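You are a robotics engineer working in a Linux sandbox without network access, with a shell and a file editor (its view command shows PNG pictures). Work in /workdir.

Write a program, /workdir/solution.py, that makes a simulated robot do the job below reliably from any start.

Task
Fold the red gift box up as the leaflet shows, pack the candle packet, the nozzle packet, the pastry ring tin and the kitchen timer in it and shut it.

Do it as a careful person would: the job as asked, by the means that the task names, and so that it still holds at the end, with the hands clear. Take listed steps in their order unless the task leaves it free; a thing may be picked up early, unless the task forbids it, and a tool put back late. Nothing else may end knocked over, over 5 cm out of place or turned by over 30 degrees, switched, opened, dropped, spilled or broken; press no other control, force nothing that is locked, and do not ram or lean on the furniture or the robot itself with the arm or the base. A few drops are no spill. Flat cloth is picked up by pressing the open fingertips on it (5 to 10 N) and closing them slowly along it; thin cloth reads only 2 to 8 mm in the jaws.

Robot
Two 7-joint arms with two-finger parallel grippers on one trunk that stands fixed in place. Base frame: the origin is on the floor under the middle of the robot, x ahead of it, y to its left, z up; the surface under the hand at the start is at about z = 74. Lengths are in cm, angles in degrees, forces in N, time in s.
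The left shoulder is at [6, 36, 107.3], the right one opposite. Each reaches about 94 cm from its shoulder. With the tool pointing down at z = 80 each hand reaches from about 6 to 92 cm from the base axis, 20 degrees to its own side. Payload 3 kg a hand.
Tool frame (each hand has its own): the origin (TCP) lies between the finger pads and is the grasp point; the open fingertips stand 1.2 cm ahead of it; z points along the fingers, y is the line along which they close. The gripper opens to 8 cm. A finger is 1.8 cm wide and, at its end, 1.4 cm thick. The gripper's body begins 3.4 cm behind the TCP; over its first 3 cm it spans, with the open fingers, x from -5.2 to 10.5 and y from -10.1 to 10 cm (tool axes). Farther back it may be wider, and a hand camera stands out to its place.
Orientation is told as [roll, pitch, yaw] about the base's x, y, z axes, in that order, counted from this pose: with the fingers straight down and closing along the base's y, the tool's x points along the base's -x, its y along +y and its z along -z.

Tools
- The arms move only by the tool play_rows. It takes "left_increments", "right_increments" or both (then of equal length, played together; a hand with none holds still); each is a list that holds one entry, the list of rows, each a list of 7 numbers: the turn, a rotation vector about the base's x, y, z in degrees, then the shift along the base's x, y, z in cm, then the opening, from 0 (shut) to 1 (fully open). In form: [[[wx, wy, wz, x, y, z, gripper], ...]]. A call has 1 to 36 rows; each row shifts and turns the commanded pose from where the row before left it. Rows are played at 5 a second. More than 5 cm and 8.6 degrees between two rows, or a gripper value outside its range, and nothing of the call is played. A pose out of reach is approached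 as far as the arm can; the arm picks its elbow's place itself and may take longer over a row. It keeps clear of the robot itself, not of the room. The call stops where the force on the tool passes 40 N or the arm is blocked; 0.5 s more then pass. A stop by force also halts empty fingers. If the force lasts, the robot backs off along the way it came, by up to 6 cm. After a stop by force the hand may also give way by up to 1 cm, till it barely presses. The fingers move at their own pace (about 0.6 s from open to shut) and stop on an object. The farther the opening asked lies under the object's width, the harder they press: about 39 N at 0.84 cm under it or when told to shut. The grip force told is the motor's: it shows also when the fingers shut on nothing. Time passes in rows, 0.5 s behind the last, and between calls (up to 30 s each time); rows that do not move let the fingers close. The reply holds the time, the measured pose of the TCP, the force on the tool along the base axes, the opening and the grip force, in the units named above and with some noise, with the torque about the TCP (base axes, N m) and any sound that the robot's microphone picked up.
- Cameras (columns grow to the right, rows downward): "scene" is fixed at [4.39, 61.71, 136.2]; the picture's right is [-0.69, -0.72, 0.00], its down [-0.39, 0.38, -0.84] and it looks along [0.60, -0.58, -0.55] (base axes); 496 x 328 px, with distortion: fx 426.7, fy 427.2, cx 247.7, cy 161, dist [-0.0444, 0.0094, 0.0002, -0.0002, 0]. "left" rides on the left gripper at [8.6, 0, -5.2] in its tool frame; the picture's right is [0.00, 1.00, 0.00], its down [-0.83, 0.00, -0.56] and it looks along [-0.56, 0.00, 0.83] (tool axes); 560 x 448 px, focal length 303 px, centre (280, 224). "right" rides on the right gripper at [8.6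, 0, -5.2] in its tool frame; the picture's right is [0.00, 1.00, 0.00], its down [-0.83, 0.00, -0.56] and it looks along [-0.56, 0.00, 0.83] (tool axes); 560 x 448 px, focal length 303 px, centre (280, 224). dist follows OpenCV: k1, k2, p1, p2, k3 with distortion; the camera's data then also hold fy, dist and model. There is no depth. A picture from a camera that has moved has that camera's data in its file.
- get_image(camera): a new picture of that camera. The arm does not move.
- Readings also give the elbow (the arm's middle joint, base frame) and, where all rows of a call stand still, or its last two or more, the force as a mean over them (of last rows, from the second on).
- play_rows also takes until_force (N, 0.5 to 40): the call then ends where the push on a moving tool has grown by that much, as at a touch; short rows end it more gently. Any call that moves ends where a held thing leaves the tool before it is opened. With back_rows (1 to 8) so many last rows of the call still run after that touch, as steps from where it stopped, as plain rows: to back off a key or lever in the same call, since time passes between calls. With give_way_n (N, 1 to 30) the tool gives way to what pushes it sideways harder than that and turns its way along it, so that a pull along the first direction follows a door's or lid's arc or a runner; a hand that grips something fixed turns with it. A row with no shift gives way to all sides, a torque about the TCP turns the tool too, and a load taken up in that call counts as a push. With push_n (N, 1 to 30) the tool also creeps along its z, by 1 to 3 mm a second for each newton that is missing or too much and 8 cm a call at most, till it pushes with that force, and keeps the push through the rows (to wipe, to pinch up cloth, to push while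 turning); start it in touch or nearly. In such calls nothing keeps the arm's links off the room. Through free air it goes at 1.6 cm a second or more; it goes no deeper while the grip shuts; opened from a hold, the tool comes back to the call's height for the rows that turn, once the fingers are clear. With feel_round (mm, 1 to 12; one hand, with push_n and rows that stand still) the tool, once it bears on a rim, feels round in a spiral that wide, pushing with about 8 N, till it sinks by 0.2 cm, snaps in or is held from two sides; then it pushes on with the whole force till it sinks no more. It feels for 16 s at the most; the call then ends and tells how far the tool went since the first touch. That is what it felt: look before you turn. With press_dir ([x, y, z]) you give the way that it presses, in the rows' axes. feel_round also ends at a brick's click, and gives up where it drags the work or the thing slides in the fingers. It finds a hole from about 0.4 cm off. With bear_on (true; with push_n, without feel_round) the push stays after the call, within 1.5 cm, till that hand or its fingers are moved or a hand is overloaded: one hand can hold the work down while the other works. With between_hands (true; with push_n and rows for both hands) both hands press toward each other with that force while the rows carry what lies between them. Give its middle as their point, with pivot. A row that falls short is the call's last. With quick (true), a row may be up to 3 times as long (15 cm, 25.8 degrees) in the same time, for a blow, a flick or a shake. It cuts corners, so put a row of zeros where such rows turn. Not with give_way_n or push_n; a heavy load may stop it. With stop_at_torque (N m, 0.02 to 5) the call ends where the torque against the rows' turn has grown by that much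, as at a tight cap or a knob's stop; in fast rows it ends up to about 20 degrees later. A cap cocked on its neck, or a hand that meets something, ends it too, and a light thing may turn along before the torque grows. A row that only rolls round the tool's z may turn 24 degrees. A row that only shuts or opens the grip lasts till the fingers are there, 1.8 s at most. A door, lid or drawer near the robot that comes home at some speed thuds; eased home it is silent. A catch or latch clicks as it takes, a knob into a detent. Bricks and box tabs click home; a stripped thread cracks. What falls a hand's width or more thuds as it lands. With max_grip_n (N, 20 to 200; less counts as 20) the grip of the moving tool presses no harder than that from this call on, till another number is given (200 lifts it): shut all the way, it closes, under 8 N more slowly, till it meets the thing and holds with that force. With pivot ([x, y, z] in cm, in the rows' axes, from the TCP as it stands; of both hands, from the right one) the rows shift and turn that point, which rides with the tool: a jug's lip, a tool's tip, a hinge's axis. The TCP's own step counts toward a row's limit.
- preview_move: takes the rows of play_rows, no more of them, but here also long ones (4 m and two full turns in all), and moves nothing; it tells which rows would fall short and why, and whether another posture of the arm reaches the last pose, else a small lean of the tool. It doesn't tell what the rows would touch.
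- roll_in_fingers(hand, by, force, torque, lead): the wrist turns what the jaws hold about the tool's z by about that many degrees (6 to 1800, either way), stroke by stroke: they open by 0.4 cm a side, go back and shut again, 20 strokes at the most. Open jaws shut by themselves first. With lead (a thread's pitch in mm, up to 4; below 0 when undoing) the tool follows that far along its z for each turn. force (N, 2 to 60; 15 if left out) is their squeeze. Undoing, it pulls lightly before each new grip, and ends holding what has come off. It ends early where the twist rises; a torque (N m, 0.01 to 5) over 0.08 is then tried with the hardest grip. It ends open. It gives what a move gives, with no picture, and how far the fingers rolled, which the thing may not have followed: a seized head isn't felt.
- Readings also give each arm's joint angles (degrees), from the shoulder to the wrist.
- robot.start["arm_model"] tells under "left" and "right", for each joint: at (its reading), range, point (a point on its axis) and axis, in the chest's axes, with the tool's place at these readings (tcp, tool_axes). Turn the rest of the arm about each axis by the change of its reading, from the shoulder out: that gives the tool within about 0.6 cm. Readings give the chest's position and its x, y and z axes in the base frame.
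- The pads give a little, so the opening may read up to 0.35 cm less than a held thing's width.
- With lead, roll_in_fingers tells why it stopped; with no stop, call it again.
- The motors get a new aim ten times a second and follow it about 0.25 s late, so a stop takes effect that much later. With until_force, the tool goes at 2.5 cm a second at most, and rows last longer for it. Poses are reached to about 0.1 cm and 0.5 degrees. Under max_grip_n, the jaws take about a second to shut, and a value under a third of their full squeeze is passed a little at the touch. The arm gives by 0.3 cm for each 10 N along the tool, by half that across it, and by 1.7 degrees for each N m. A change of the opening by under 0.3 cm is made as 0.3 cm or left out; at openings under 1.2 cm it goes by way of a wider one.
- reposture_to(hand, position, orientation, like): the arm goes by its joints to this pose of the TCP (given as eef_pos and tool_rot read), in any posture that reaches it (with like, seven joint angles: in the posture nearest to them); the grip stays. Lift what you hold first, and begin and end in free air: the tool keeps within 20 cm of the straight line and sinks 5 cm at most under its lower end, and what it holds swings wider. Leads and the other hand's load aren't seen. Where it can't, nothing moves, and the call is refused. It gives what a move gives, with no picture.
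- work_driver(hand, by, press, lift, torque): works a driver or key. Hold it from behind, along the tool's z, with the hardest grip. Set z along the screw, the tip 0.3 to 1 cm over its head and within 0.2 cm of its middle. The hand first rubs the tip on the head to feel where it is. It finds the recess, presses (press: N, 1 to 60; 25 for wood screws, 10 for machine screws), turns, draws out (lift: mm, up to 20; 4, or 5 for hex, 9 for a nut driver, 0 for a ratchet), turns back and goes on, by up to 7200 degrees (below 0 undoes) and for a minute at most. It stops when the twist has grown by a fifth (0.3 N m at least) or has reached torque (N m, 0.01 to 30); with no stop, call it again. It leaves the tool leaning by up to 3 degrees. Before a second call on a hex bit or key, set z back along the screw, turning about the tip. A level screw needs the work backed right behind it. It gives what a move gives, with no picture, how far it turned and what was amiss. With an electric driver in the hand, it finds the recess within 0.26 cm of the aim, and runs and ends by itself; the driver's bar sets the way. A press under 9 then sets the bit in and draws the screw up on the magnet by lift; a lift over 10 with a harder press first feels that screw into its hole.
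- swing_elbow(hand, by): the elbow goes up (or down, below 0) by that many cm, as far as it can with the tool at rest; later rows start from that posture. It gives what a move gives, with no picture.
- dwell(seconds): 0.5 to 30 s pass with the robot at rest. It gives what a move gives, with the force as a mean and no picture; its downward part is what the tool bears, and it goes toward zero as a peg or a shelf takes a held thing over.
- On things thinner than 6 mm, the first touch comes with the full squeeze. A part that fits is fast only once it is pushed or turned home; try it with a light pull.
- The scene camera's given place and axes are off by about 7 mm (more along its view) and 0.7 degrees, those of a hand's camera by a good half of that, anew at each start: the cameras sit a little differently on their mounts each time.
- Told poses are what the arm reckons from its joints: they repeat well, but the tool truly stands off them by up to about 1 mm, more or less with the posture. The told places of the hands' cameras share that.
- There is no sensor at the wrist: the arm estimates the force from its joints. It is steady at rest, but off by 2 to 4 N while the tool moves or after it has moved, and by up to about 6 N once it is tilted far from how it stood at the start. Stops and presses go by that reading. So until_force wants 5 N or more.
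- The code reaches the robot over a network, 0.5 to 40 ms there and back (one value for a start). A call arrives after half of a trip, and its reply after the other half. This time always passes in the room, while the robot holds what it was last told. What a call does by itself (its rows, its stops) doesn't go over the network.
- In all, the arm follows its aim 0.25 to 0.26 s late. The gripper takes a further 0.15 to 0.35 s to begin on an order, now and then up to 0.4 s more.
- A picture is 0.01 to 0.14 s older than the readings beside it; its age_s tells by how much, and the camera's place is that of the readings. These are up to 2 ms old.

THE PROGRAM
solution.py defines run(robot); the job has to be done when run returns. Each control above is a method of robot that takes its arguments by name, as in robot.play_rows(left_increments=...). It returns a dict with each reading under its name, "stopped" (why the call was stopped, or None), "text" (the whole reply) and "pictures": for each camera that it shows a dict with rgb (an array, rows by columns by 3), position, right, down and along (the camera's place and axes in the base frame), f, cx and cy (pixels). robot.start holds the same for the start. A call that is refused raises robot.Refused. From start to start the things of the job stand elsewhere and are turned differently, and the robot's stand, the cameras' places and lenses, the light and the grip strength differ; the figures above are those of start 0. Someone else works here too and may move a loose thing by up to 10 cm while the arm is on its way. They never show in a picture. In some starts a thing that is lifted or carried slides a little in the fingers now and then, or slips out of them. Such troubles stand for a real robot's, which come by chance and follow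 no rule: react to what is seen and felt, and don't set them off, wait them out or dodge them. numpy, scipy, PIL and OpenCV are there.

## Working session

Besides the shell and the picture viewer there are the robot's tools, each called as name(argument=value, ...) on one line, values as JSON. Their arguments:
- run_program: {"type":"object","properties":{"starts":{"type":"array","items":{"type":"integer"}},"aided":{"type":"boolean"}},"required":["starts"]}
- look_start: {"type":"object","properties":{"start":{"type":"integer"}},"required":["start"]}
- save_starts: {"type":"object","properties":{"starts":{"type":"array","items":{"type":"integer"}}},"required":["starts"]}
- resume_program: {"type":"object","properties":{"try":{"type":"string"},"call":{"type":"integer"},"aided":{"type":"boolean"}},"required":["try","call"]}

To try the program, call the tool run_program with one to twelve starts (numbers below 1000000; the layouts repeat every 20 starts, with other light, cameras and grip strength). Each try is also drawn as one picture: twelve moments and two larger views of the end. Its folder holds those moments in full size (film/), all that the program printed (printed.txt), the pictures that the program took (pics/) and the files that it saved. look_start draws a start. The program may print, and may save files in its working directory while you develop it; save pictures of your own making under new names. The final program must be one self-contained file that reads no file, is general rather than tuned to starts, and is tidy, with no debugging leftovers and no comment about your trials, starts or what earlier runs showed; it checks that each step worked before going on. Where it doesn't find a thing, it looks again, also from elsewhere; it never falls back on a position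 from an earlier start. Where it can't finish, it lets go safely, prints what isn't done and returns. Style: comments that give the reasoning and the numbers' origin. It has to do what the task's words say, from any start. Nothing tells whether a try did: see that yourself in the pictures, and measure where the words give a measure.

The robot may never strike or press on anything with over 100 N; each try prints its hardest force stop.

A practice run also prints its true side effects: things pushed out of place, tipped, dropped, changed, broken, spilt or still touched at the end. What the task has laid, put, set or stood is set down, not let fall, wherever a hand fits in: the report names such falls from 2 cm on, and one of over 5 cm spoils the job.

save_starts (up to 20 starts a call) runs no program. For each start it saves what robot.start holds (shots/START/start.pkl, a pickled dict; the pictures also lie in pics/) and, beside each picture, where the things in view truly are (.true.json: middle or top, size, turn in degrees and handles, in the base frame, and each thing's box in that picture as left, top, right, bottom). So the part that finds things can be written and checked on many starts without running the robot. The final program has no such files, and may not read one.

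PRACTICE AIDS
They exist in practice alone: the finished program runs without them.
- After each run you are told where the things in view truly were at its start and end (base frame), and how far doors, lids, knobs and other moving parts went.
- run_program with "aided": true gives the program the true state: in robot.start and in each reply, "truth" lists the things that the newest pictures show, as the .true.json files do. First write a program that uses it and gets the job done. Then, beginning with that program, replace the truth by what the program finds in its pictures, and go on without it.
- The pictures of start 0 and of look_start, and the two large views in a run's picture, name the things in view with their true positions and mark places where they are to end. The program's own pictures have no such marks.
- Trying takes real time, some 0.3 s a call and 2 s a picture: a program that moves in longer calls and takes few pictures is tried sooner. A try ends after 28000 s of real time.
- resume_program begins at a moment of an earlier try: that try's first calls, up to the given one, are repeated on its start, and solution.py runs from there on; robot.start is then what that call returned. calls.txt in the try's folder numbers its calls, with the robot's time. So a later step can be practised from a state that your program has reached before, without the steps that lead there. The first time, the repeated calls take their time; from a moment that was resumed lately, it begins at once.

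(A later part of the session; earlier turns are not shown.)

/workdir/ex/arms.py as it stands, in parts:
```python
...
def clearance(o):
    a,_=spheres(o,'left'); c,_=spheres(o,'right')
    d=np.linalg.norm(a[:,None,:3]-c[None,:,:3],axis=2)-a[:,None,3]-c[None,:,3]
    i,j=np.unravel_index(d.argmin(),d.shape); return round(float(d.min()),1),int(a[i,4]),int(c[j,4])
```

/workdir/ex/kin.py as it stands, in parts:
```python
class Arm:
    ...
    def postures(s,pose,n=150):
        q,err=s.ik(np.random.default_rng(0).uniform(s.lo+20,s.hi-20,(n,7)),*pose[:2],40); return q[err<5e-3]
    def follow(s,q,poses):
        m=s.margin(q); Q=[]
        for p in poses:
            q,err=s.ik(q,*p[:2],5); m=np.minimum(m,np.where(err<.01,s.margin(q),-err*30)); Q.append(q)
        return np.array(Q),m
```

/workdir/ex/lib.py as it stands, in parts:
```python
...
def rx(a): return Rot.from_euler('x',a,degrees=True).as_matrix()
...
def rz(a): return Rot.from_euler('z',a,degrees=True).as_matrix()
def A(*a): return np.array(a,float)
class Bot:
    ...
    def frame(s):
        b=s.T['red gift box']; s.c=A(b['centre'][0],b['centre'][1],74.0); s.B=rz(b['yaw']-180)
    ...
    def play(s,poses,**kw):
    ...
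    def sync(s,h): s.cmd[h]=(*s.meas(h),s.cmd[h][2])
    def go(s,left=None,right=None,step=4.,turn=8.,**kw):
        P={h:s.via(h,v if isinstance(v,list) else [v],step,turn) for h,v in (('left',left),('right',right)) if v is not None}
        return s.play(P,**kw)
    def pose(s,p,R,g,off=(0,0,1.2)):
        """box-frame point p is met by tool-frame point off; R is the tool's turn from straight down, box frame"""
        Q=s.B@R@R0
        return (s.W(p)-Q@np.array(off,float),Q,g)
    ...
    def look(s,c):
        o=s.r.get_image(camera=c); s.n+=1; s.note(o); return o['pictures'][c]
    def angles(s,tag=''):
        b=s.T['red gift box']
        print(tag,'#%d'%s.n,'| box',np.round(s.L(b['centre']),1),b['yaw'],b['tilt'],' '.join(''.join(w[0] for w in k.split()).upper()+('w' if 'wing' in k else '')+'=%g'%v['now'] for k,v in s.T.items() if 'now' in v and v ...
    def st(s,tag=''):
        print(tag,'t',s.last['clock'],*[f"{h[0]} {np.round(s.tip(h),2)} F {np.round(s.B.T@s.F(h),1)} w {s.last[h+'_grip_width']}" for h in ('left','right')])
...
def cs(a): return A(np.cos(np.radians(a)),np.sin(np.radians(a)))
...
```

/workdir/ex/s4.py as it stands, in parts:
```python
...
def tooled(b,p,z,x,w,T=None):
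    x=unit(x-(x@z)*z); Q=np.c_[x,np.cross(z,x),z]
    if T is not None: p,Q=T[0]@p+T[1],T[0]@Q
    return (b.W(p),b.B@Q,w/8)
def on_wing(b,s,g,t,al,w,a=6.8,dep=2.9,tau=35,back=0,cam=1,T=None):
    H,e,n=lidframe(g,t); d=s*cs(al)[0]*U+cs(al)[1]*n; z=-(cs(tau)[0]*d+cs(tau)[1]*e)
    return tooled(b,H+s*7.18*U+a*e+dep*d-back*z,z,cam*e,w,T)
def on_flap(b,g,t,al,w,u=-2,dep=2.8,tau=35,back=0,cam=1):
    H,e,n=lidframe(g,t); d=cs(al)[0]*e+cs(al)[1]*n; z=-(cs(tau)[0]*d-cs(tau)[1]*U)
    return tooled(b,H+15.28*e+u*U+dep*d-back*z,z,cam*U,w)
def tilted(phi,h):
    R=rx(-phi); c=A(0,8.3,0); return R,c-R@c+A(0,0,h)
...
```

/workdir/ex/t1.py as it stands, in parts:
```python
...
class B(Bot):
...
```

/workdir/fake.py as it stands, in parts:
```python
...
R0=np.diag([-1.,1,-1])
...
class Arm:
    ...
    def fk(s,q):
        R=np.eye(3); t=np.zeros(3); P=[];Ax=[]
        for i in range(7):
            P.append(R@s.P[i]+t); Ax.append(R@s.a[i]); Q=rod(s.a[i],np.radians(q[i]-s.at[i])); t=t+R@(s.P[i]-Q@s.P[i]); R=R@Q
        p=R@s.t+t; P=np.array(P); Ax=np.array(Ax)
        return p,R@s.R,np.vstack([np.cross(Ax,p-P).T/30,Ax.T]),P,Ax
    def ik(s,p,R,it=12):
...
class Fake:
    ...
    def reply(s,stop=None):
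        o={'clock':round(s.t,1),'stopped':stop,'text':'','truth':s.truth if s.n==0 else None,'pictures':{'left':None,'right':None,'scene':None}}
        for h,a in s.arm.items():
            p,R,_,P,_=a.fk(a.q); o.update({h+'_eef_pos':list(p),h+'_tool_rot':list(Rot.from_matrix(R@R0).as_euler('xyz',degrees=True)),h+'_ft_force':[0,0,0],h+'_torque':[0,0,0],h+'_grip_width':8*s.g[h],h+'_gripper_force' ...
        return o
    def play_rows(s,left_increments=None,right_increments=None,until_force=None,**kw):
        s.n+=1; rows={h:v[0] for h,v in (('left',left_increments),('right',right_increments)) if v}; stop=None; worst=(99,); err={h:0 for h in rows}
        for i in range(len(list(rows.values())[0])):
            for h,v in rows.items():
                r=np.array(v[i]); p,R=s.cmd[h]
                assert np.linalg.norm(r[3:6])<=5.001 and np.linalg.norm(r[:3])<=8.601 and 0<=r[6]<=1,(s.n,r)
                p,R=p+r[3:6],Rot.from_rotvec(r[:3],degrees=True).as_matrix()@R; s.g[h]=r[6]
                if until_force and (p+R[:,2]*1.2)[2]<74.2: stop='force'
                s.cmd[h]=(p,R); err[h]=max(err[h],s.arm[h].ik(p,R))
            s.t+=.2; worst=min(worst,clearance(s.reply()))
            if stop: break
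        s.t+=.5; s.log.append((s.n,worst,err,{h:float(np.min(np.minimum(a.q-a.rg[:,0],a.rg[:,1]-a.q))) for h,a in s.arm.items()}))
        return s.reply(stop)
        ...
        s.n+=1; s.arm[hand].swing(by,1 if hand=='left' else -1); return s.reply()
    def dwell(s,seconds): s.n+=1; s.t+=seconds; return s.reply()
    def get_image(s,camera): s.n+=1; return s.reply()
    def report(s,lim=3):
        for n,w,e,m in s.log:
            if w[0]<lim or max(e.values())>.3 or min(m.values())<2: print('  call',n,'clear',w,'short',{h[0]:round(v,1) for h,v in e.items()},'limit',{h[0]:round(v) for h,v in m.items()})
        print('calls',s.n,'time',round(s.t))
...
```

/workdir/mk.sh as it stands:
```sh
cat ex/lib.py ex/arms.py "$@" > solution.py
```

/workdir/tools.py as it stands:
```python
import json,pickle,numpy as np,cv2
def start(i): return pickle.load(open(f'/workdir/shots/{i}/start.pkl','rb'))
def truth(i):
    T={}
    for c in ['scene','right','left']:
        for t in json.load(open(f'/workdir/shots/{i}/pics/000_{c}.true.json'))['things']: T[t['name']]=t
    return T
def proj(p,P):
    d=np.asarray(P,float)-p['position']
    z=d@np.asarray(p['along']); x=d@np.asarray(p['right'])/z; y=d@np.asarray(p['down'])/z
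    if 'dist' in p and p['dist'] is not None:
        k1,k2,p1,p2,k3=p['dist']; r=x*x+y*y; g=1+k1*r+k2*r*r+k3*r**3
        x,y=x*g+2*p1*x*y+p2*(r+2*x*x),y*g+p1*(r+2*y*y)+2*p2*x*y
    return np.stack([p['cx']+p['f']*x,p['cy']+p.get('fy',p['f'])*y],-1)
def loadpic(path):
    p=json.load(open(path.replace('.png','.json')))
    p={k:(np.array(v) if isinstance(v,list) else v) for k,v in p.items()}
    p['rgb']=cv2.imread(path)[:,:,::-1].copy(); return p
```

View /workdir/v/a.png

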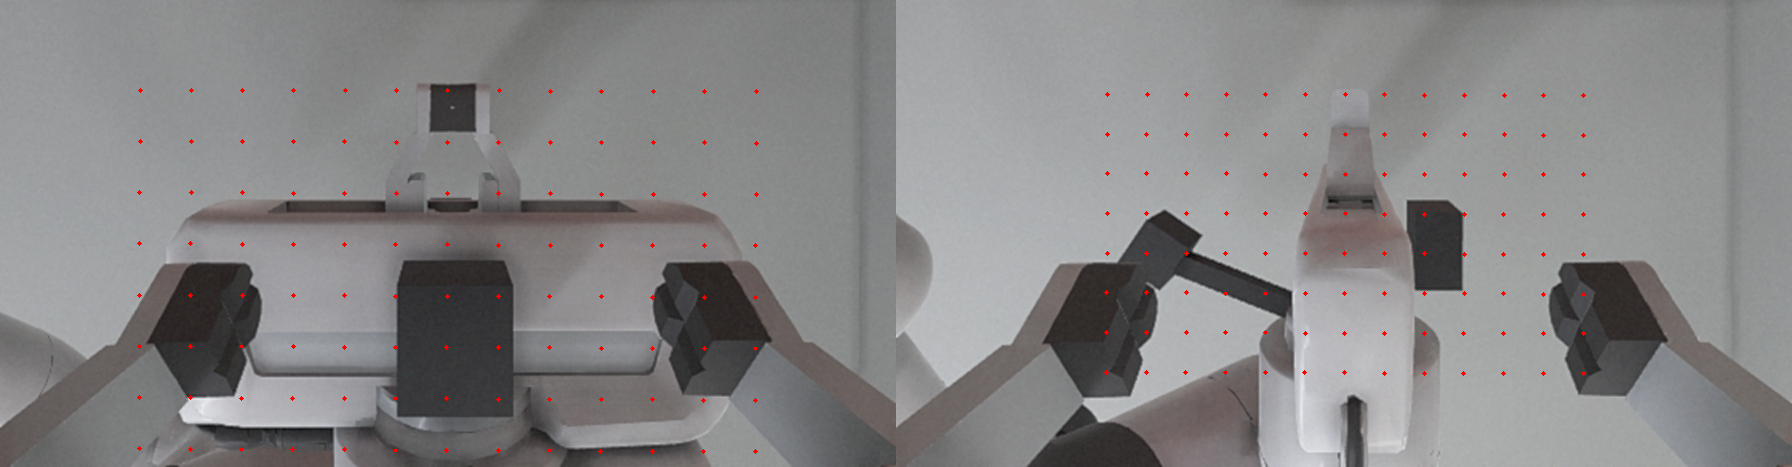

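```bash
cd /workdir
cat > ex/t3.py <<'E'
exec(open('/workdir/ex/t1.py').read().split("if __name__")[0])
def rate(h,poses,tag):
    a=arm[h]; q=a.postures(poses[0],200)
    if not len(q): return '%s: --             '%tag
    Q,m=a.follow(q,poses); el=np.array([a.fk(x)[2][:,3] for x in Q]); ok=(el[:,:,2].min(0)>95)&(Q[:,:,5].min(0)>5)&(el[:,:,1].max(0)<-28)
    m=np.where(ok,m,-99); i=m.argmax(); g=m>10
    return '%s: %3.0f y %4.0f..%4.0f'%(tag,m[i],*( (el[0,g,1].min(),el[0,g,1].max()) if g.any() else (0,0)))
def rolled(phi):
    R=rx(phi); c=A(0,-8.15,.15); return R,c-R@c
for c,yaw in (((53,-23),0),((46,-25),0),((55,-12),0),((50,-33),25),((50,-23),-30)):
  b=B(c,yaw); print(c,yaw)
  for cam in (1,-1):
    print('  cam',cam,' | '.join(rate('right',[tooled(b,A(0,7.81,3.6),A(cs(tau)[1],0,-cs(tau)[0]),-cam*U,0,rolled(p)) for p in range(0,93,10)],'roll%d'%tau) for tau in (-30,0,30,45)))
    for tau in (50,65):
        out=[]
        for s in (1,-1):
          for top in (54,75):
            W=lambda *a,**k:on_wing(b,s,*a,cam=cam,tau=tau,a=11.9,dep=2.7,**k)
            Tw=[W(g,(g-54)*.75,al,0) for al in range(0,101,10) for g in [np.interp(al,[0,50],[54,top])]]+[W(g,(g-54)*.75,al,0) for al,g in zip(np.linspace(100,54,5),np.linspace(top,54,5))]
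            out+=[rate('right',Tw,'w%+d g%d'%(s,top))]
        print('  cam %2d tau %2d | '%(cam,tau)+' | '.join(out))
E
time python ex/t3.py
```

```text
(53, -23) 0
  cam 1 roll-30:  54 y  -44.. -28 | roll0:  34 y  -35.. -28 | roll30:  -6 y    0..   0 | roll45: -99 y    0..   0
  cam  1 tau 50 | w+1 g54:  42 y  -58.. -35 | w+1 g75:  50 y  -58.. -41 | w-1 g54:   9 y    0..   0 | w-1 g75:   4 y    0..   0
  cam  1 tau 65 | w+1 g54:  45 y  -62.. -32 | w+1 g75:  50 y  -62.. -38 | w-1 g54:  12 y  -65.. -65 | w-1 g75:  10 y    0..   0
  cam -1 roll-30:  10 y  -44.. -44 | roll0:   7 y    0..   0 | roll30:  -6 y    0..   0 | roll45: -54 y    0..   0
  cam -1 tau 50 | w+1 g54: -12 y    0..   0 | w+1 g75:  -3 y    0..   0 | w-1 g54: -12 y    0..   0 | w-1 g75: -35 y    0..   0
  cam -1 tau 65 | w+1 g54: -15 y    0..   0 | w+1 g75:  -5 y    0..   0 | w-1 g54:  12 y  -42.. -35 | w-1 g75: -11 y    0..   0
(46, -25) 0
  cam 1 roll-30:  42 y  -47.. -28 | roll0:  23 y  -36.. -28 | roll30:  -4 y    0..   0 | roll45: -67 y    0..   0
  cam  1 tau 50 | w+1 g54:  33 y  -63.. -32 | w+1 g75:  39 y  -63.. -39 | w-1 g54:  -2 y    0..   0 | w-1 g75: -11 y    0..   0
  cam  1 tau 65 | w+1 g54:  35 y  -66.. -30 | w+1 g75:  37 y  -66.. -35 | w-1 g54:   2 y    0..   0 | w-1 g75:  -4 y    0..   0
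  cam -1 roll-30:  10 y  -48.. -48 | roll0:  10 y    0..   0 | roll30:  -4 y    0..   0 | roll45: -58 y    0..   0
  cam -1 tau 50 | w+1 g54: -12 y    0..   0 | w+1 g75:  -1 y    0..   0 | w-1 g54:  -6 y    0..   0 | w-1 g75: -20 y    0..   0
  cam -1 tau 65 | w+1 g54: -16 y    0..   0 | w+1 g75:  -3 y    0..   0 | w-1 g54:   1 y    0..   0 | w-1 g75:  -9 y    0..   0
(55, -12) 0
  cam 1 roll-30:  40 y  -34.. -29 | roll0:   8 y    0..   0 | roll30: -99 y    0..   0 | roll45: -99 y    0..   0
  cam  1 tau 50 | w+1 g54:  46 y  -53.. -33 | w+1 g75:  48 y  -53.. -42 | w-1 g54:  13 y  -68.. -67 | w-1 g75:  11 y  -68.. -67
  cam  1 tau 65 | w+1 g54:  48 y  -59.. -31 | w+1 g75:  60 y  -59.. -39 | w-1 g54:  15 y  -68.. -66 | w-1 g75:  15 y  -68.. -66
  cam -1 roll-30:  10 y  -35.. -35 | roll0:   8 y    0..   0 | roll30: -99 y    0..   0 | roll45: -99 y    0..   0
  cam -1 tau 50 | w+1 g54:  -6 y    0..   0 | w+1 g75:  -1 y    0..   0 | w-1 g54: -22 y    0..   0 | w-1 g75: -39 y    0..   0
  cam -1 tau 65 | w+1 g54: -10 y    0..   0 | w+1 g75:  -2 y    0..   0 | w-1 g54:  15 y  -39.. -33 | w-1 g75: -15 y    0..   0
(50, -33) 25
  cam 1 roll-30:  36 y  -51.. -29 | roll0:  25 y  -52.. -28 | roll30:   9 y    0..   0 | roll45:   2 y    0..   0
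  cam  1 tau 50 | w+1 g54:  21 y  -41.. -41 | w+1 g75:  20 y  -41.. -41 | w-1 g54:   8 y    0..   0 | w-1 g75:   8 y    0..   0
  cam  1 tau 65 | w+1 g54:  45 y  -54.. -35 | w+1 g75:  38 y  -54.. -38 | w-1 g54:  12 y  -68.. -68 | w-1 g75:  12 y  -68.. -68
  cam -1 roll-30:   5 y    0..   0 | roll0:  10 y    0..   0 | roll30:   3 y    0..   0 | roll45:   1 y    0..   0
  cam -1 tau 50 | w+1 g54: --              | w+1 g75: --              | w-1 g54:  23 y  -67.. -40 | w-1 g75:  -9 y    0..   0
  cam -1 tau 65 | w+1 g54:   1 y    0..   0 | w+1 g75: -19 y    0..   0 | w-1 g54:  32 y  -68.. -39 | w-1 g75:   2 y    0..   0
(50, -23) -30
  cam 1 roll-30:  33 y  -43.. -29 | roll0:  -4 y    0..   0 | roll30: -99 y    0..   0 | roll45: -99 y    0..   0
  cam  1 tau 50 | w+1 g54:  26 y  -68.. -31 | w+1 g75:  43 y  -68.. -40 | w-1 g54: --              | w-1 g75: --             
  cam  1 tau 65 | w+1 g54:  23 y  -69.. -31 | w+1 g75:  35 y  -69.. -37 | w-1 g54: --              | w-1 g75: --             
  cam -1 roll-30:  11 y  -45.. -45 | roll0:  -4 y    0..   0 | roll30: -42 y    0..   0 | roll45: -21 y    0..   0
  cam -1 tau 50 | w+1 g54:  10 y  -68.. -68 | w+1 g75:  19 y  -68.. -60 | w-1 g54: --              | w-1 g75: --             
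  cam -1 tau 65 | w+1 g54:   3 y    0..   0 | w+1 g75:  17 y  -69.. -64 | w-1 g54: --              | w-1 g75: --             
real	0m8.904s
user	0m8.641s
sys	0m0.131s
```

```bash
cd /workdir; cat > ex/t4.py <<'E'
exec(open('/workdir/ex/t1.py').read().split("if __name__")[0])
def rate(h,poses,tag,v=0):
    a=arm[h]; q=a.postures(poses[0],200)
    if not len(q): return '%s: --   '%tag
    Q,m=a.follow(q,poses); el=np.array([a.fk(x)[2][:,3] for x in Q]); ok=(el[:,:,2].min(0)>95)&(Q[:,:,5].min(0)>5)&(el[:,:,1].max(0)<-28)
    m=np.where(ok,m,-99); i=m.argmax(); g=m>10
    if v: print(Q[::3,i].round())
    mm=np.minimum(Q[:,i]-a.lo,a.hi-Q[:,i]).min(0)
    return '%s: %3.0f J%d'%(tag,m[i],mm.argmin()+1)
if __name__=='__main__':
 for c,yaw in (((53,-23),0),((46,-25),0),((58,-25),0),((50,-25),25),((50,-25),45),((50,-20),70),((45,-20),90),((50,-23),-60),((50,-15),-90)):
  b=B(c,yaw); print(c,yaw)
  for cam in (1,-1):
    for tau in (20,65,75):
        out=[]
        for s in (1,-1):
          for top in (35,54,75):
            W=lambda *a,**k:on_wing(b,s,*a,cam=cam,tau=tau,a=11.9,dep=2.7,**k)
            Tw=[W(g,(g-54)*.75,al,0) for al in range(0,101,10) for g in [np.interp(al,[0,50],[54,top])]]
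            out+=[rate('right',Tw,'w%+d g%d'%(s,top))]
        print('  cam %2d tau %2d | '%(cam,tau)+' | '.join(out))
E
time python ex/t4.py
```

```text
(53, -23) 0
  cam  1 tau 20 | w+1 g35: --    | w+1 g54: --    | w+1 g75: --    | w-1 g35: -99 J5 | w-1 g54: -36 J2 | w-1 g75: -21 J2
  cam  1 tau 65 | w+1 g35:  55 J2 | w+1 g54:  45 J4 | w+1 g75:  50 J4 | w-1 g35:  13 J4 | w-1 g54:  12 J4 | w-1 g75:  10 J4
  cam  1 tau 75 | w+1 g35:  54 J7 | w+1 g54:  48 J4 | w+1 g75:  49 J4 | w-1 g35:  16 J4 | w-1 g54:  16 J4 | w-1 g75:  13 J4
  cam -1 tau 20 | w+1 g35: --    | w+1 g54: --    | w+1 g75: --    | w-1 g35:   2 J4 | w-1 g54: -51 J2 | w-1 g75: -41 J2
  cam -1 tau 65 | w+1 g35: -28 J2 | w+1 g54: -15 J2 | w+1 g75:  -5 J7 | w-1 g35:  14 J4 | w-1 g54:  12 J4 | w-1 g75: -11 J7
  cam -1 tau 75 | w+1 g35: -31 J2 | w+1 g54: -18 J2 | w+1 g75:  -7 J7 | w-1 g35:  18 J4 | w-1 g54:  16 J4 | w-1 g75:  -1 J7
(46, -25) 0
  cam  1 tau 20 | w+1 g35:  33 J2 | w+1 g54:  32 J2 | w+1 g75:  40 J2 | w-1 g35: -99 J2 | w-1 g54: -52 J2 | w-1 g75: -45 J2
  cam  1 tau 65 | w+1 g35:  46 J4 | w+1 g54:  35 J4 | w+1 g75:  37 J4 | w-1 g35:   5 J4 | w-1 g54:   2 J4 | w-1 g75:  -4 J4
  cam  1 tau 75 | w+1 g35:  50 J4 | w+1 g54:  36 J4 | w+1 g75:  37 J4 | w-1 g35:   9 J4 | w-1 g54:   7 J4 | w-1 g75:   1 J4
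  cam -1 tau 20 | w+1 g35: -14 J7 | w+1 g54:  -3 J7 | w+1 g75:   7 J7 | w-1 g35:  -5 J1 | w-1 g54: -22 J1 | w-1 g75: -88 J1
  cam -1 tau 65 | w+1 g35: -30 J2 | w+1 g54: -16 J2 | w+1 g75:  -3 J7 | w-1 g35:   5 J4 | w-1 g54:   1 J4 | w-1 g75:  -9 J4
  cam -1 tau 75 | w+1 g35: -34 J2 | w+1 g54: -18 J2 | w+1 g75:  -5 J2 | w-1 g35:   9 J4 | w-1 g54:   6 J4 | w-1 g75:  -6 J3
(58, -25) 0
  cam  1 tau 20 | w+1 g35: --    | w+1 g54: --    | w+1 g75: --    | w-1 g35: -99 J5 | w-1 g54: -38 J2 | w-1 g75: -20 J2
  cam  1 tau 65 | w+1 g35:  46 J2 | w+1 g54:  51 J2 | w+1 g75:  51 J2 | w-1 g35:  21 J4 | w-1 g54:  20 J2 | w-1 g75:  19 J4
  cam  1 tau 75 | w+1 g35:  46 J2 | w+1 g54:  57 J4 | w+1 g75:  56 J4 | w-1 g35:  24 J4 | w-1 g54:  24 J4 | w-1 g75:  21 J4
  cam -1 tau 20 | w+1 g35: --    | w+1 g54: --    | w+1 g75: --    | w-1 g35:   9 J5 | w-1 g54: -54 J2 | w-1 g75: -40 J2
  cam -1 tau 65 | w+1 g35: -29 J2 | w+1 g54: -18 J2 | w+1 g75:  -8 J7 | w-1 g35:  23 J4 | w-1 g54:  21 J4 | w-1 g75: -11 J7
  cam -1 tau 75 | w+1 g35: -32 J2 | w+1 g54: -20 J2 | w+1 g75: -10 J7 | w-1 g35:  27 J4 | w-1 g54:  24 J4 | w-1 g75:  -2 J7
(50, -25) 25
  cam  1 tau 20 | w+1 g35: --    | w+1 g54: --    | w+1 g75: --    | w-1 g35: -59 J1 | w-1 g54: -77 J3 | w-1 g75: -11 J2
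  cam  1 tau 65 | w+1 g35:  37 J2 | w+1 g54:  49 J2 | w+1 g75:  41 J4 | w-1 g35:  18 J2 | w-1 g54:  18 J2 | w-1 g75:  12 J4
  cam  1 tau 75 | w+1 g35:  36 J2 | w+1 g54:  55 J2 | w+1 g75:  43 J2 | w-1 g35:  20 J7 | w-1 g54:  20 J7 | w-1 g75:  15 J4
  cam -1 tau 20 | w+1 g35: --    | w+1 g54: --    | w+1 g75: --    | w-1 g35:  22 J4 | w-1 g54:  -7 J2 | w-1 g75: -11 J2
  cam -1 tau 65 | w+1 g35:   1 J7 | w+1 g54: -28 J2 | w+1 g75: -15 J7 | w-1 g35:  35 J4 | w-1 g54:  26 J4 | w-1 g75:  -2 J7
  cam -1 tau 75 | w+1 g35:   0 J7 | w+1 g54: -30 J2 | w+1 g75: -18 J7 | w-1 g35:  39 J4 | w-1 g54:  32 J4 | w-1 g75:  10 J4
(50, -25) 45
  cam  1 tau 20 | w+1 g35: --    | w+1 g54: --    | w+1 g75: --    | w-1 g35: -64 J1 | w-1 g54: -99 J5 | w-1 g75: -27 J2
  cam  1 tau 65 | w+1 g35:  -5 J4 | w+1 g54:  33 J2 | w+1 g75:  33 J2 | w-1 g35:   8 J7 | w-1 g54:   8 J7 | w-1 g75:   8 J7
  cam  1 tau 75 | w+1 g35:  -4 J4 | w+1 g54:  44 J2 | w+1 g75:  41 J4 | w-1 g35:   9 J7 | w-1 g54:   9 J7 | w-1 g75:   9 J7
  cam -1 tau 20 | w+1 g35: --    | w+1 g54: --    | w+1 g75: --    | w-1 g35:  39 J4 | w-1 g54: -99 J2 | w-1 g75: -39 J4
  cam -1 tau 65 | w+1 g35:  -6 J2 | w+1 g54: -37 J2 | w+1 g75: -23 J7 | w-1 g35:  53 J4 | w-1 g54:  42 J4 | w-1 g75:   8 J7
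  cam -1 tau 75 | w+1 g35:  -4 J4 | w+1 g54:   0 J7 | w+1 g75: -26 J7 | w-1 g35:  47 J2 | w-1 g54:  50 J4 | w-1 g75:  19 J4
(50, -20) 70
  cam  1 tau 20 | w+1 g35: --    | w+1 g54: --    | w+1 g75: --    | w-1 g35: -51 J1 | w-1 g54: -99 J5 | w-1 g75: -21 J2
  cam  1 tau 65 | w+1 g35: --    | w+1 g54: --    | w+1 g75: --    | w-1 g35: -34 J7 | w-1 g54: -49 J1 | w-1 g75: -99 J7
  cam  1 tau 75 | w+1 g35: --    | w+1 g54: --    | w+1 g75: --    | w-1 g35: -41 J7 | w-1 g54: -47 J1 | w-1 g75: -63 J1
  cam -1 tau 20 | w+1 g35: --    | w+1 g54: --    | w+1 g75: --    | w-1 g35:  59 J4 | w-1 g54: -99 J2 | w-1 g75: -35 J5
  cam -1 tau 65 | w+1 g35: --    | w+1 g54: --    | w+1 g75: --    | w-1 g35:  34 J2 | w-1 g54:  58 J4 | w-1 g75:  21 J7
  cam -1 tau 75 | w+1 g35: --    | w+1 g54: --    | w+1 g75: --    | w-1 g35:  -2 J4 | w-1 g54:  62 J2 | w-1 g75:  27 J2
(45, -20) 90
  cam  1 tau 20 | w+1 g35: -99 J1 | w+1 g54: -99 J1 | w+1 g75: -99 J1 | w-1 g35: -43 J1 | w-1 g54: -99 J6 | w-1 g75: -15 J5
  cam  1 tau 65 | w+1 g35: -99 J2 | w+1 g54:  25 J2 | w+1 g75:  26 J2 | w-1 g35: -41 J1 | w-1 g54: -41 J1 | w-1 g75: -99 J7
  cam  1 tau 75 | w+1 g35: -99 J2 | w+1 g54:  40 J2 | w+1 g75:  35 J2 | w-1 g35: -34 J7 | w-1 g54: -40 J1 | w-1 g75: -45 J7
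  cam -1 tau 20 | w+1 g35: -99 J7 | w+1 g54: -99 J7 | w+1 g75: -99 J7 | w-1 g35:  53 J2 | w-1 g54: -99 J2 | w-1 g75: -24 J5
  cam -1 tau 65 | w+1 g35: -99 J4 | w+1 g54: -99 J7 | w+1 g75: -99 J7 | w-1 g35:  30 J2 | w-1 g54:  57 J4 | w-1 g75:  24 J4
  cam -1 tau 75 | w+1 g35: -99 J2 | w+1 g54: -99 J7 | w+1 g75: -99 J7 | w-1 g35:  -8 J2 | w-1 g54:  60 J2 | w-1 g75:  26 J4
(50, -23) -60
  cam  1 tau 20 | w+1 g35:   3 J4 | w+1 g54:  29 J4 | w+1 g75:  41 J4 | w-1 g35:  -7 J4 | w-1 g54:  13 J4 | w-1 g75:  14 J4
  cam  1 tau 65 | w+1 g35:   3 J4 | w+1 g54:   7 J4 | w+1 g75:  12 J4 | w-1 g35: -99 J1 | w-1 g54: -99 J7 | w-1 g75: -99 J6
  cam  1 tau 75 | w+1 g35:   4 J4 | w+1 g54:   4 J4 | w+1 g75:   8 J4 | w-1 g35: -99 J3 | w-1 g54: -99 J5 | w-1 g75: -99 J5
  cam -1 tau 20 | w+1 g35:   3 J4 | w+1 g54:  30 J4 | w+1 g75:  37 J4 | w-1 g35:  -7 J4 | w-1 g54:  13 J4 | w-1 g75:  13 J4
  cam -1 tau 65 | w+1 g35:   3 J4 | w+1 g54:   7 J4 | w+1 g75:  12 J4 | w-1 g35: -99 J1 | w-1 g54: -99 J1 | w-1 g75: -99 J5
  cam -1 tau 75 | w+1 g35:   3 J4 | w+1 g54:   4 J4 | w+1 g75:   8 J4 | w-1 g35: -99 J3 | w-1 g54: -99 J5 | w-1 g75: -99 J5
(50, -15) -90
  cam  1 tau 20 | w+1 g35:  -6 J4 | w+1 g54:   2 J4 | w+1 g75:   2 J4 | w-1 g35: -99 J4 | w-1 g54: -99 J4 | w-1 g75: -99 J2
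  cam  1 tau 65 | w+1 g35: -26 J3 | w+1 g54: -99 J5 | w+1 g75: -99 J5 | w-1 g35:  -1 J2 | w-1 g54:  16 J4 | w-1 g75:  30 J4
  cam  1 tau 75 | w+1 g35: -27 J4 | w+1 g54: -99 J5 | w+1 g75: -99 J5 | w-1 g35:  -4 J5 | w-1 g54:  12 J4 | w-1 g75:  24 J4
  cam -1 tau 20 | w+1 g35:  -7 J4 | w+1 g54:   1 J4 | w+1 g75:   1 J4 | w-1 g35: -99 J1 | w-1 g54: -99 J1 | w-1 g75: -99 J1
  cam -1 tau 65 | w+1 g35: -26 J4 | w+1 g54: -99 J5 | w+1 g75: -99 J1 | w-1 g35:   7 J4 | w-1 g54:  18 J4 | w-1 g75:  30 J4
  cam -1 tau 75 | w+1 g35: -27 J4 | w+1 g54: -99 J5 | w+1 g75: -99 J5 | w-1 g35:   6 J4 | w-1 g54:  15 J4 | w-1 g75:  24 J4
real	0m20.126s
user	0m19.887s
sys	0m0.031s
```

```bash
cd /workdir; cat ex/r3.py; tail -3 runs/042_start9/calls.txt | cut -c1-300; grep -n "joint angles" runs/042_start9/printed.txt | tail -4 | cut -c1-200; python - <<'E'
import tools,numpy as np,json
for i in range(20):
    t=tools.truth(i); print(i,[ (k,v.get('centre'),v.get('yaw'),v.get('size')) for k,v in t.items() if 'gift' not in k and 'packet' not in k and 'tin' not in k and 'timer' not in k])
E
```

```text
import sys,os
CAMS=eval(os.environ.get('CAMS','(1,1,1)'))
def run(robot):
    b=Bot(robot); b.st=b.angles=lambda *a:0; prep(b); b.T['red gift box'].update(centre=[53,-23,74],yaw=180); b.frame()
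    b.go(left=b.pose((-5,8,9),rx(0),0),right=b.pose((0,-14,7),lean('right',20),0))
    back_up(b,CAMS[0]); print(b.n,b.last['right_joint angles']); wings(b,cams=CAMS); print(b.n,b.last['right_joint angles'])
122 255.8 s play_rows
123 256.9 s play_rows
124 256.9 s get_image
17:left_joint angles: [51.3, 47.6, -0.8, 96.0, 0.6, 36.4, 50.5]
25:right_joint angles: [95.0, -60.9, -111.1, 134.6, -59.4, 44.2, -63.0]
0 [('white goods tray', [60.2, 25.0, 74.6], 140.0, [17.5, 27.0, 1.2])]
1 [('blue t-shirt', [71.5, 34.9, 76.8], None, None), ('white goods tray', [62.1, 11.8, 74.6], 102.0, [17.5, 27.0, 1.2])]
2 []
3 []
4 [('white goods tray', [44.6, 21.4, 74.6], -176.0, [17.5, 27.0, 1.2])]
5 [('white goods tray', [65.6, 17.0, 74.6], 91.0, [17.5, 27.0, 1.2])]
6 []
7 [('white goods tray', [51.5, 27.0, 74.6], -26.0, [17.5, 27.0, 1.2])]
8 [('blue t-shirt', [71.5, 39.9, 76.8], None, None), ('white goods tray', [47.9, 13.2, 74.6], -90.0, [17.5, 27.0, 1.2])]
9 [('white goods tray', [50.0, 21.2, 74.6], -173.0, [17.5, 27.0, 1.2])]
10 []
11 [('white goods tray', [50.9, 2.2, 74.6], -20.0, [17.5, 27.0, 1.2])]
12 [('white goods tray', [58.2, 8.6, 74.6], 71.0, [17.5, 27.0, 1.2])]
13 [('white goods tray', [63.6, 2.2, 74.6], -109.0, [17.5, 27.0, 1.2])]
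14 [('white goods tray', [50.5, 8.3, 74.6], 81.0, [17.5, 27.0, 1.2])]
15 [('white goods tray', [52.5, 32.4, 74.6], 159.0, [17.5, 27.0, 1.2])]
16 []
17 [('white goods tray', [57.9, 3.1, 74.6], -90.0, [17.5, 27.0, 1.2])]
18 []
19 []
```

```bash
cd /workdir; python - <<'E'
s=open('fake.py').read()
s=s.replace("    def dwell(s,seconds)","""    def reposture_to(s,hand,position,orientation,like):
        s.n+=1; a=s.arm[hand]; q0=a.q.copy(); a.q=np.array(like,float); p=np.array(position); R=Rot.from_euler('xyz',orientation,degrees=True).as_matrix()@R0
        e=a.ik(p,R,200); q1=a.q.copy(); worst=(99,)
        for k in np.linspace(0,1,12): a.q=q0+(q1-q0)*k; worst=min(worst,clearance(s.reply()))
        s.cmd[hand]=(p,R); s.t+=3; s.log.append((s.n,worst,{hand:e},{h:float(np.min(np.minimum(a.q-a.rg[:,0],a.rg[:,1]-a.q))) for h,a in s.arm.items()})); return s.reply()
    def put(s,hand,q): a=s.arm[hand]; a.q=np.array(q,float); s.cmd[hand]=a.fk(a.q)[:2]; s.start.update(s.reply())
    def dwell(s,seconds)""")
s=s.replace("stop=None; worst=(99,); err={h:0 for h in rows}","stop=None; worst=(99,); err={h:0 for h in rows}; lim={h:99 for h in s.arm}")
s=s.replace("s.t+=.2; worst=min(worst,clearance(s.reply()))","s.t+=.2; worst=min(worst,clearance(s.reply())); lim={h:min(lim[h],float(np.min(np.minimum(a.q-a.rg[:,0],a.rg[:,1]-a.q)))) for h,a in s.arm.items()}")
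s=s.replace("s.t+=.5; s.log.append((s.n,worst,err,{h:float(np.min(np.minimum(a.q-a.rg[:,0],a.rg[:,1]-a.q))) for h,a in s.arm.items()}))","s.t+=.5; s.log.append((s.n,worst,err,lim))")
s=s.replace("def report(s,lim=3):","def report(s,lim=3,jl=2):").replace("min(m.values())<2","min(m.values())<jl")
open('fake.py','w').write(s)
s=open('ex/s4.py').read()
s=s[:s.index('def tilted')]+'''def repost(b,h,pose,like):
    b.last=b.r.reposture_to(hand=h,position=[float(x) for x in pose[0]],orientation=[float(x) for x in Rot.from_matrix(pose[1]@R0).as_euler('xyz',degrees=True)],like=like); b.n+=1; b.sync(h)
def rolled(phi,down=0):
    R=rx(phi); c=A(0,-8.15,.15); return R,c-R@c-A(0,0,down)
def on_front(b,w,T=None,z=3.7,tau=-20,back=0,u=0):
    d=A(cs(tau)[1],0,-cs(tau)[0]); return tooled(b,A(u,7.81,z)-back*d,d,-U,w,T)
def up(pose,z): return (A(*pose[0][:2],74+z),*pose[1:])
def back_up(b,c,yaw):
    def pr(t): b.st(); b.angles(t)
    b.frame(); h='right'
    b.go(left=b.pose((-6,30,24),rz(0),1),right=up(b.cmd[h],22))
    repost(b,h,up(on_front(b,4,back=6),20),[13,35,3,100,0,60,20])
    b.go(right=[on_front(b,4,back=6),on_front(b,4)],step=3); b.sync(h)
    b.play({h:[on_front(b,0)]*3},max_grip_n=200); pr('pinched')
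    b.go(right=[on_front(b,0,rolled(p,.15)) for p in np.linspace(0,50,11)]); pr('50')
    b.go(right=[on_front(b,0,rolled(p,.15)) for p in np.linspace(50,91,12)]); dwell(b,4); pr('91')
    b.go(right=[on_front(b,0,rolled(p,.1)) for p in np.linspace(91,0,20)]); pr('back')
    b.c=A(*c,74); b.B=rz(yaw); b.go(right=on_front(b,0,z=3.75),step=1.5,turn=4); pr('carried')
    b.play({h:[on_front(b,4)]*4}); b.go(right=on_front(b,4,back=7)); pr('let go')
def twist(b,P,over,name):
    b.go(right=P(0,4,0),step=2); b.sync('right'); b.st(); b.angles('at '+name)
    b.play({'right':[P(0,0,0)]*4}); b.st(); b.angles('pinched')
    b.go(right=[P(al,0,al/over) for al in np.linspace(0,over,22)]); dwell(b,4); b.st(); b.angles(name+' over')
    b.go(right=[P(al,0,k) for al,k in zip(np.linspace(over,54,10),np.linspace(1,0,10))]); b.play({'right':[P(54,4,0)]*4}); b.go(right=P(54,4,0,back=6),step=2); b.st(); b.angles(name+' rest')
def wings(b,g=52,t=0,over=98,which='nfp'):
    for name,P in (('near',lambda al,w,k,**kw:on_wing(b,-1,g-8*k,t-6*k,al,w,cam=-1,tau=65,a=11.8,dep=2.7,**kw)),
                   ('far',lambda al,w,k,**kw:on_wing(b,1,g,t,al,w,cam=1,tau=60,a=11.9,dep=2.7,**kw)),
                   ('plap',lambda al,w,k,**kw:on_flap(b,g-13*k,t-10*k,al,w,u=0,tau=0,cam=-1,**kw))):
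        if name[0] not in which: continue
        q=P(0,4,0,back=7); b.go(right=[up(b.cmd['right'],30),up(q,30),q]); twist(b,P,over,name)
def hold_front(b):
    P=lambda w,z:tooled(b,A(0,7.81,z),A(0,0,-1),-U,w)
    b.go(right=b.pose((0,-22,30),rz(0),.5)); b.go(left=[up(P(4,9),22),P(4,9),P(4,3.7)],step=3); b.sync('left'); b.play({'left':[P(0,3.7)]*3})
'''
open('ex/s4.py','w').write(s)
E
cat > ex/r2.py <<'E'
def run(robot):
    b=Bot(robot); back_up(b,(52,-25),22); b.look('right')
E
cat > ex/f1.py <<'E'
import fake,sys
exec(''.join(open('/workdir/ex/%s.py'%f).read()+'\n' for f in 'lib arms s2 s3 s4'.split()))
for c in ((52,-25),(46,-28)):
    f=fake.Fake(9); f.put('left',[51.3,47.6,-0.8,96.0,0.6,36.4,50.5]); f.put('right',[95.0,-60.9,-111.1,134.6,-59.4,44.2,-63.0])
    b=Bot(f); b.st=lambda *a:0; b.angles=lambda t='':print(b.n,t,b.last['right_joint angles'],b.last['right_elbow']) if 'over' in t or t in('91','let go') else 0; b.T['red gift box'].update(centre=[53.7,-23.5,74],yaw=180)
    back_up(b,c,22); hold_front(b); wings(b); f.report(5,15)
E
python ex/f1.py
```

```text
7 91 [-38.1, 43.7, 18.4, 106.2, 46.2, 104.5, -59.0] [29.2, -50.9, 124.7]
  CLEAR 11 (1.8, 8, 5)
11 let go [13.9, 21.9, 9.0, 123.6, -3.7, 54.8, 3.5] [24.5, -30.1, 133.6]
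19 near over [2.8, 18.7, -20.5, 125.8, 28.4, 61.2, 37.3] [23.6, -38.0, 134.8]Traceback (most recent call last):
  File "/workdir/ex/f1.py", line 6, in <module>
    back_up(b,c,22); hold_front(b); wings(b); f.report(5,15)
                                    ~~~~~^^^
  File "<string>", line 310, in wings
  File "<string>", line 302, in twist
  File "<string>", line 38, in play
  File "/workdir/fake.py", line 53, in play_rows
    assert np.linalg.norm(r[3:6])<=5.001 and np.linalg.norm(r[:3])<=8.601 and 0<=r[6]<=1,(s.n,r)
           ^^^^^^^^^^^^^^^^^^^^^^^^^^^^^^^^^^^^^^^^^^^^^^^^^^^^^^^^^^^^^^^^^^^^^^^^^^^^^
AssertionError: (25, array([  3.05,   9.47, -34.85,  -2.89, -15.28,  -1.6 ,   0.  ]))
```

```bash
cd /workdir; cat > ex/plan.py <<'E'
import tools,sys,fake
exec(''.join(open('/workdir/ex/%s.py'%f).read()+'\n' for f in 'lib arms kin s2 s3 s4'.split()))
st=tools.start(9); arm={h:Arm(st['arm_model'][h],A(0,0,107.3)) for h in ('left','right')}
class B(Bot):
    def __init__(s,c,yaw): s.c=A(*c,74); s.B=rz(yaw)
def reading(qs):
    o={}
    for h,q in qs.items():
        p,R,P,_=arm[h].fk(q[None]); o.update({h+'_joint angles':q,h+'_eef_pos':p[0],h+'_tool_rot':Rot.from_matrix(R[0]@R0).as_euler('xyz',degrees=True)})
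    return o
def best(h,poses,other=None,tag='',n=4):
    a=arm[h]; q=a.postures(poses[0],300)
    if not len(q): print(tag,'--'); return
    Q,m=a.follow(q,poses); el=np.array([a.fk(x)[2][:,3] for x in Q]); m=np.where((el[:,:,2].min(0)>92)&(Q[:,:,5].min(0)>0),m,-99); seen=[]
    for i in np.argsort(-m):
        if m[i]<3 or len(seen)>=n: break
        if any(abs(Q[0,i]-s).max()<25 for s in seen): continue
        seen.append(Q[0,i]); cl=min(clearance(reading({h:x,OTHER[h]:other}))[0] for x in Q[::2,i]) if other is not None else 0
        print(tag,'margin %.0f clear %.0f'%(m[i],cl),Q[0,i].round().astype(int).tolist(),'->',Q[-1,i].round().astype(int).tolist(),'elbow',el[0,i].round())
def near(h,pose,like): return arm[h].ik(A(*like)[None],*pose[:2],60)[0][0]
E
cat > ex/t5.py <<'E'
exec(open('/workdir/ex/plan.py').read())
for c in ((52,-25),(46,-28)):
    b=B(c,22); print(c); ql=near('left',tooled(b,A(0,7.81,3.7),A(0,0,-1),-U,0),[50,45,0,96,0,36,30]); g,t=52,0
    best('right',[on_front(b,0,rolled(p)) for p in range(0,93,10)],None,'roll',2)
    for name,P in (('near',lambda al,w,k,**kw:on_wing(b,-1,g-8*k,t-6*k,al,w,cam=-1,tau=65,a=11.8,dep=2.7,**kw)),
                   ('far',lambda al,w,k,**kw:on_wing(b,1,g,t,al,w,cam=1,tau=60,a=11.9,dep=2.7,**kw)),
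                   ('plap',lambda al,w,k,**kw:on_flap(b,g-13*k,t-10*k,al,w,u=0,tau=0,cam=-1,**kw))):
        best('right',[P(0,0,0,back=7),P(0,0,0,back=3)]+[P(al,0,al/98) for al in np.linspace(0,98,11)],ql,name)
E
python ex/t5.py
```

```text
(52, -25)
roll margin 44 clear 0 [31, 28, -8, 127, 6, 45, -3] -> [-17, 55, 1, 80, 41, 127, -61] elbow [ 25. -26. 131.]
roll margin 42 clear 0 [57, 33, -32, 127, 25, 48, -16] -> [-3, 57, -19, 78, 50, 135, -69] elbow [ 22. -19. 130.]
near margin 35 clear 0 [45, 42, -85, 134, 75, 96, -94] -> [53, 61, -80, 121, 68, 95, 13] elbow [ 27. -26. 130.]
near margin 34 clear 10 [33, 17, -68, 136, 59, 75, -86] -> [45, 41, -67, 123, 54, 79, 20] elbow [ 20. -36. 137.]
near margin 33 clear 14 [6, 8, -39, 137, 52, 67, -82] -> [23, 23, -41, 125, 37, 65, 32] elbow [ 17. -40. 138.]
near margin 32 clear 14 [-20, 6, -13, 137, 49, 64, -80] -> [-3, 18, -14, 126, 26, 60, 39] elbow [ 16. -42. 138.]
far --
plap margin 45 clear 8 [-73, 46, 64, 97, -8, 82, -29] -> [-40, 22, 34, 129, -81, 44, 36] elbow [ 21. -58. 127.]
plap margin 44 clear 8 [-53, 31, 37, 97, 11, 82, -43] -> [-16, 19, 9, 129, -74, 36, 34] elbow [ 23. -51. 131.]
plap margin 43 clear 8 [-31, 26, 10, 96, 22, 85, -50] -> [9, 19, -17, 130, -67, 29, 31] elbow [ 25. -46. 132.]
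plap margin 41 clear -6 [20, 39, -54, 94, 49, 100, -67] -> [69, 58, -67, 132, 49, 19, -50] elbow [ 30. -34. 129.]
(46, -28)
roll margin 38 clear 0 [95, 55, -66, 136, 61, 64, -41] -> [14, 59, -43, 90, 50, 141, -88] elbow [ 11.  -8. 123.]
roll margin 35 clear 0 [73, 31, -46, 139, 34, 45, -24] -> [6, 54, -32, 91, 46, 136, -83] elbow [ 18. -17. 131.]
near margin 29 clear -4 [43, 50, -90, 138, 73, 104, -103] -> [55, 68, -86, 129, 70, 100, 3] elbow [ 29. -26. 128.]
near margin 27 clear 9 [37, 13, -79, 141, 53, 75, -90] -> [49, 40, -74, 132, 53, 78, 13] elbow [ 18. -37. 138.]
near margin 27 clear -2 [-137, -42, 91, 138, 69, 98, -101] -> [-125, -63, 96, 130, 67, 96, 5] elbow [ 27. -27. 131.]
near margin 26 clear 14 [7, 3, -48, 142, 46, 68, -85] -> [23, 17, -45, 134, 32, 62, 28] elbow [ 14. -41. 139.]
far margin 43 clear 8 [-4, 56, -12, 54, 19, 116, -47] -> [-5, 13, -2, 131, 16, 37, -138] elbow [ 37. -40. 118.]
far margin 42 clear 8 [-19, 56, 14, 55, 2, 115, -39] -> [-41, 15, 34, 132, 1, 36, -128] elbow [ 36. -44. 118.]
far margin 37 clear 6 [8, 62, -39, 53, 36, 122, -55] -> [31, 17, -38, 130, 30, 41, -148] elbow [ 37. -37. 116.]
far margin 36 clear 11 [-32, 63, 41, 55, -16, 116, -29] -> [-79, 40, 71, 129, -42, 46, -98] elbow [ 35. -48. 116.]
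plap margin 35 clear 8 [-90, 51, 77, 107, -18, 83, -25] -> [-64, 20, 52, 139, -90, 43, 40] elbow [ 14. -62. 126.]
plap margin 35 clear 8 [89, -56, -100, 107, -22, 85, -22] -> [110, -23, -121, 139, -91, 47, 40] elbow [ 14. -63. 124.]
plap margin 34 clear 8 [-72, 28, 51, 107, 6, 81, -44] -> [-40, 14, 27, 139, -85, 35, 39] elbow [ 18. -53. 133.]
plap margin 34 clear 8 [-50, 21, 25, 107, 17, 83, -52] -> [-21, 12, 8, 139, -82, 31, 38] elbow [ 20. -48. 134.]
```

```bash
cd /workdir; cat > ex/t5.py <<'E'
exec(open('/workdir/ex/plan.py').read())
def marg(poses):
    a=arm['right']; q=a.postures(poses[0],60)
    if not len(q): return -99
    Q,m=a.follow(q,poses); el=np.array([a.fk(x)[2][:,3] for x in Q]); return np.where((el[:,:,2].min(0)>92)&(Q[:,:,5].min(0)>0)&(el[0,:,1]<-36)&(el[0,:,1]>-55),m,-99).max()
for cx in (44,47,50):
  for cy in (-24,-28):
    out=[]
    for yaw in (8,15,22):
      b=B((cx,cy),yaw); g,t=52,0; ms=[]
      for name,P in (('near',lambda al,w,k,**kw:on_wing(b,-1,g-8*k,t-6*k,al,w,cam=-1,tau=65,a=11.8,dep=2.7,**kw)),
                   ('far',lambda al,w,k,**kw:on_wing(b,1,g,t,al,w,cam=1,tau=62,a=11.9,dep=2.7,**kw)),
                   ('plap',lambda al,w,k,**kw:on_flap(b,g-13*k,t-10*k,al,w,u=0,tau=0,cam=-1,**kw))):
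        ms.append(marg([P(0,0,0,back=8),P(0,0,0,back=3)]+[P(al,0,al/98) for al in np.linspace(0,98,11)]))
      out.append('yaw %d: %s'%(yaw,np.round(ms)))
    print(cx,cy,' '.join(out))
E
python ex/t5.py
```

```text
44 -24 yaw 8: [ 6. 33. 22.] yaw 15: [13. 39. 26.] yaw 22: [19. 40. 29.]
44 -28 yaw 8: [10. 33. 23.] yaw 15: [17. 40. 27.] yaw 22: [22. 40. 31.]
47 -24 yaw 8: [11. 40. 27.] yaw 15: [17. 41. 31.] yaw 22: [26. 43. 35.]
47 -28 yaw 8: [15. 40. 29.] yaw 15: [21. 42. 33.] yaw 22: [28. 40. 36.]
50 -24 yaw 8: [16. 43. 32.] yaw 15: [22. 41. 37.] yaw 22: [ 29. -99.  41.]
50 -28 yaw 8: [19. 44. 34.] yaw 15: [26. 34. 38.] yaw 22: [ 34. -99.  42.]
```

```bash
cd /workdir; sed -i 's/for c in ((52,-25),(46,-28)):/for c in ((47,-27),):/; s/back_up(b,c,22)/back_up(b,c,20)/' ex/f1.py; sed -i 's/left=b.pose((-6,30,24),rz(0),1),right=up/left=(A(45,20,100),R0,1),right=up/; s/\[13,35,3,100,0,60,20\]/[0,30,15,110,-10,55,10]/' ex/s4.py; python ex/f1.py
```

```text
7 91 [-51.8, 48.3, 33.7, 107.3, 38.6, 98.0, -53.1] [27.0, -55.3, 123.2]
11 let go [0.6, 16.4, 21.6, 134.2, -6.6, 50.8, 7.5] [22.2, -32.8, 135.5]
19 near over [-9.8, 11.3, -11.7, 135.9, 23.9, 57.0, 37.3] [19.6, -40.1, 136.7]
27 far over [-16.0, 13.6, 9.9, 130.9, 11.6, 36.3, -132.4] [21.1, -38.9, 136.1]
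35 plap over [14.0, 13.7, -25.8, 139.2, -73.1, 26.7, 36.5] [21.1, -35.9, 136.2]
calls 38 time 94
```

```bash
cd /workdir; python - <<'E'
s=open('ex/s4.py').read()
s=s.replace("    repost(b,h,up(on_front(b,4,back=6),20),[0,30,15,110,-10,55,10])\n","    repost(b,h,b.pose((-14,-10,32),rz(0),1),[0,30,15,110,-10,55,10]); print(b.last['text']); b.look('right'); b.go(right=up(on_front(b,4,back=6),20))\n")
open('ex/s4.py','w').write(s)
E
cat > ex/r2.py <<'E'
def run(robot):
    b=Bot(robot); back_up(b,(47,-27),20); hold_front(b); b.angles('held'); wings(b); b.go(right=b.pose((-22,-14,26),rz(0),1)); b.look('right'); b.angles()
E
sh mk.sh ex/s2.py ex/s3.py ex/s4.py ex/r2.py; python ex/f1.py | tail -3
```

```text
29 far over [-19.7, 13.8, 13.6, 130.9, 10.1, 36.1, -131.3] [21.1, -39.3, 136.1]
37 plap over [9.6, 13.3, -21.3, 139.0, -74.1, 27.7, 36.9] [21.0, -36.5, 136.3]
calls 40 time 96
```

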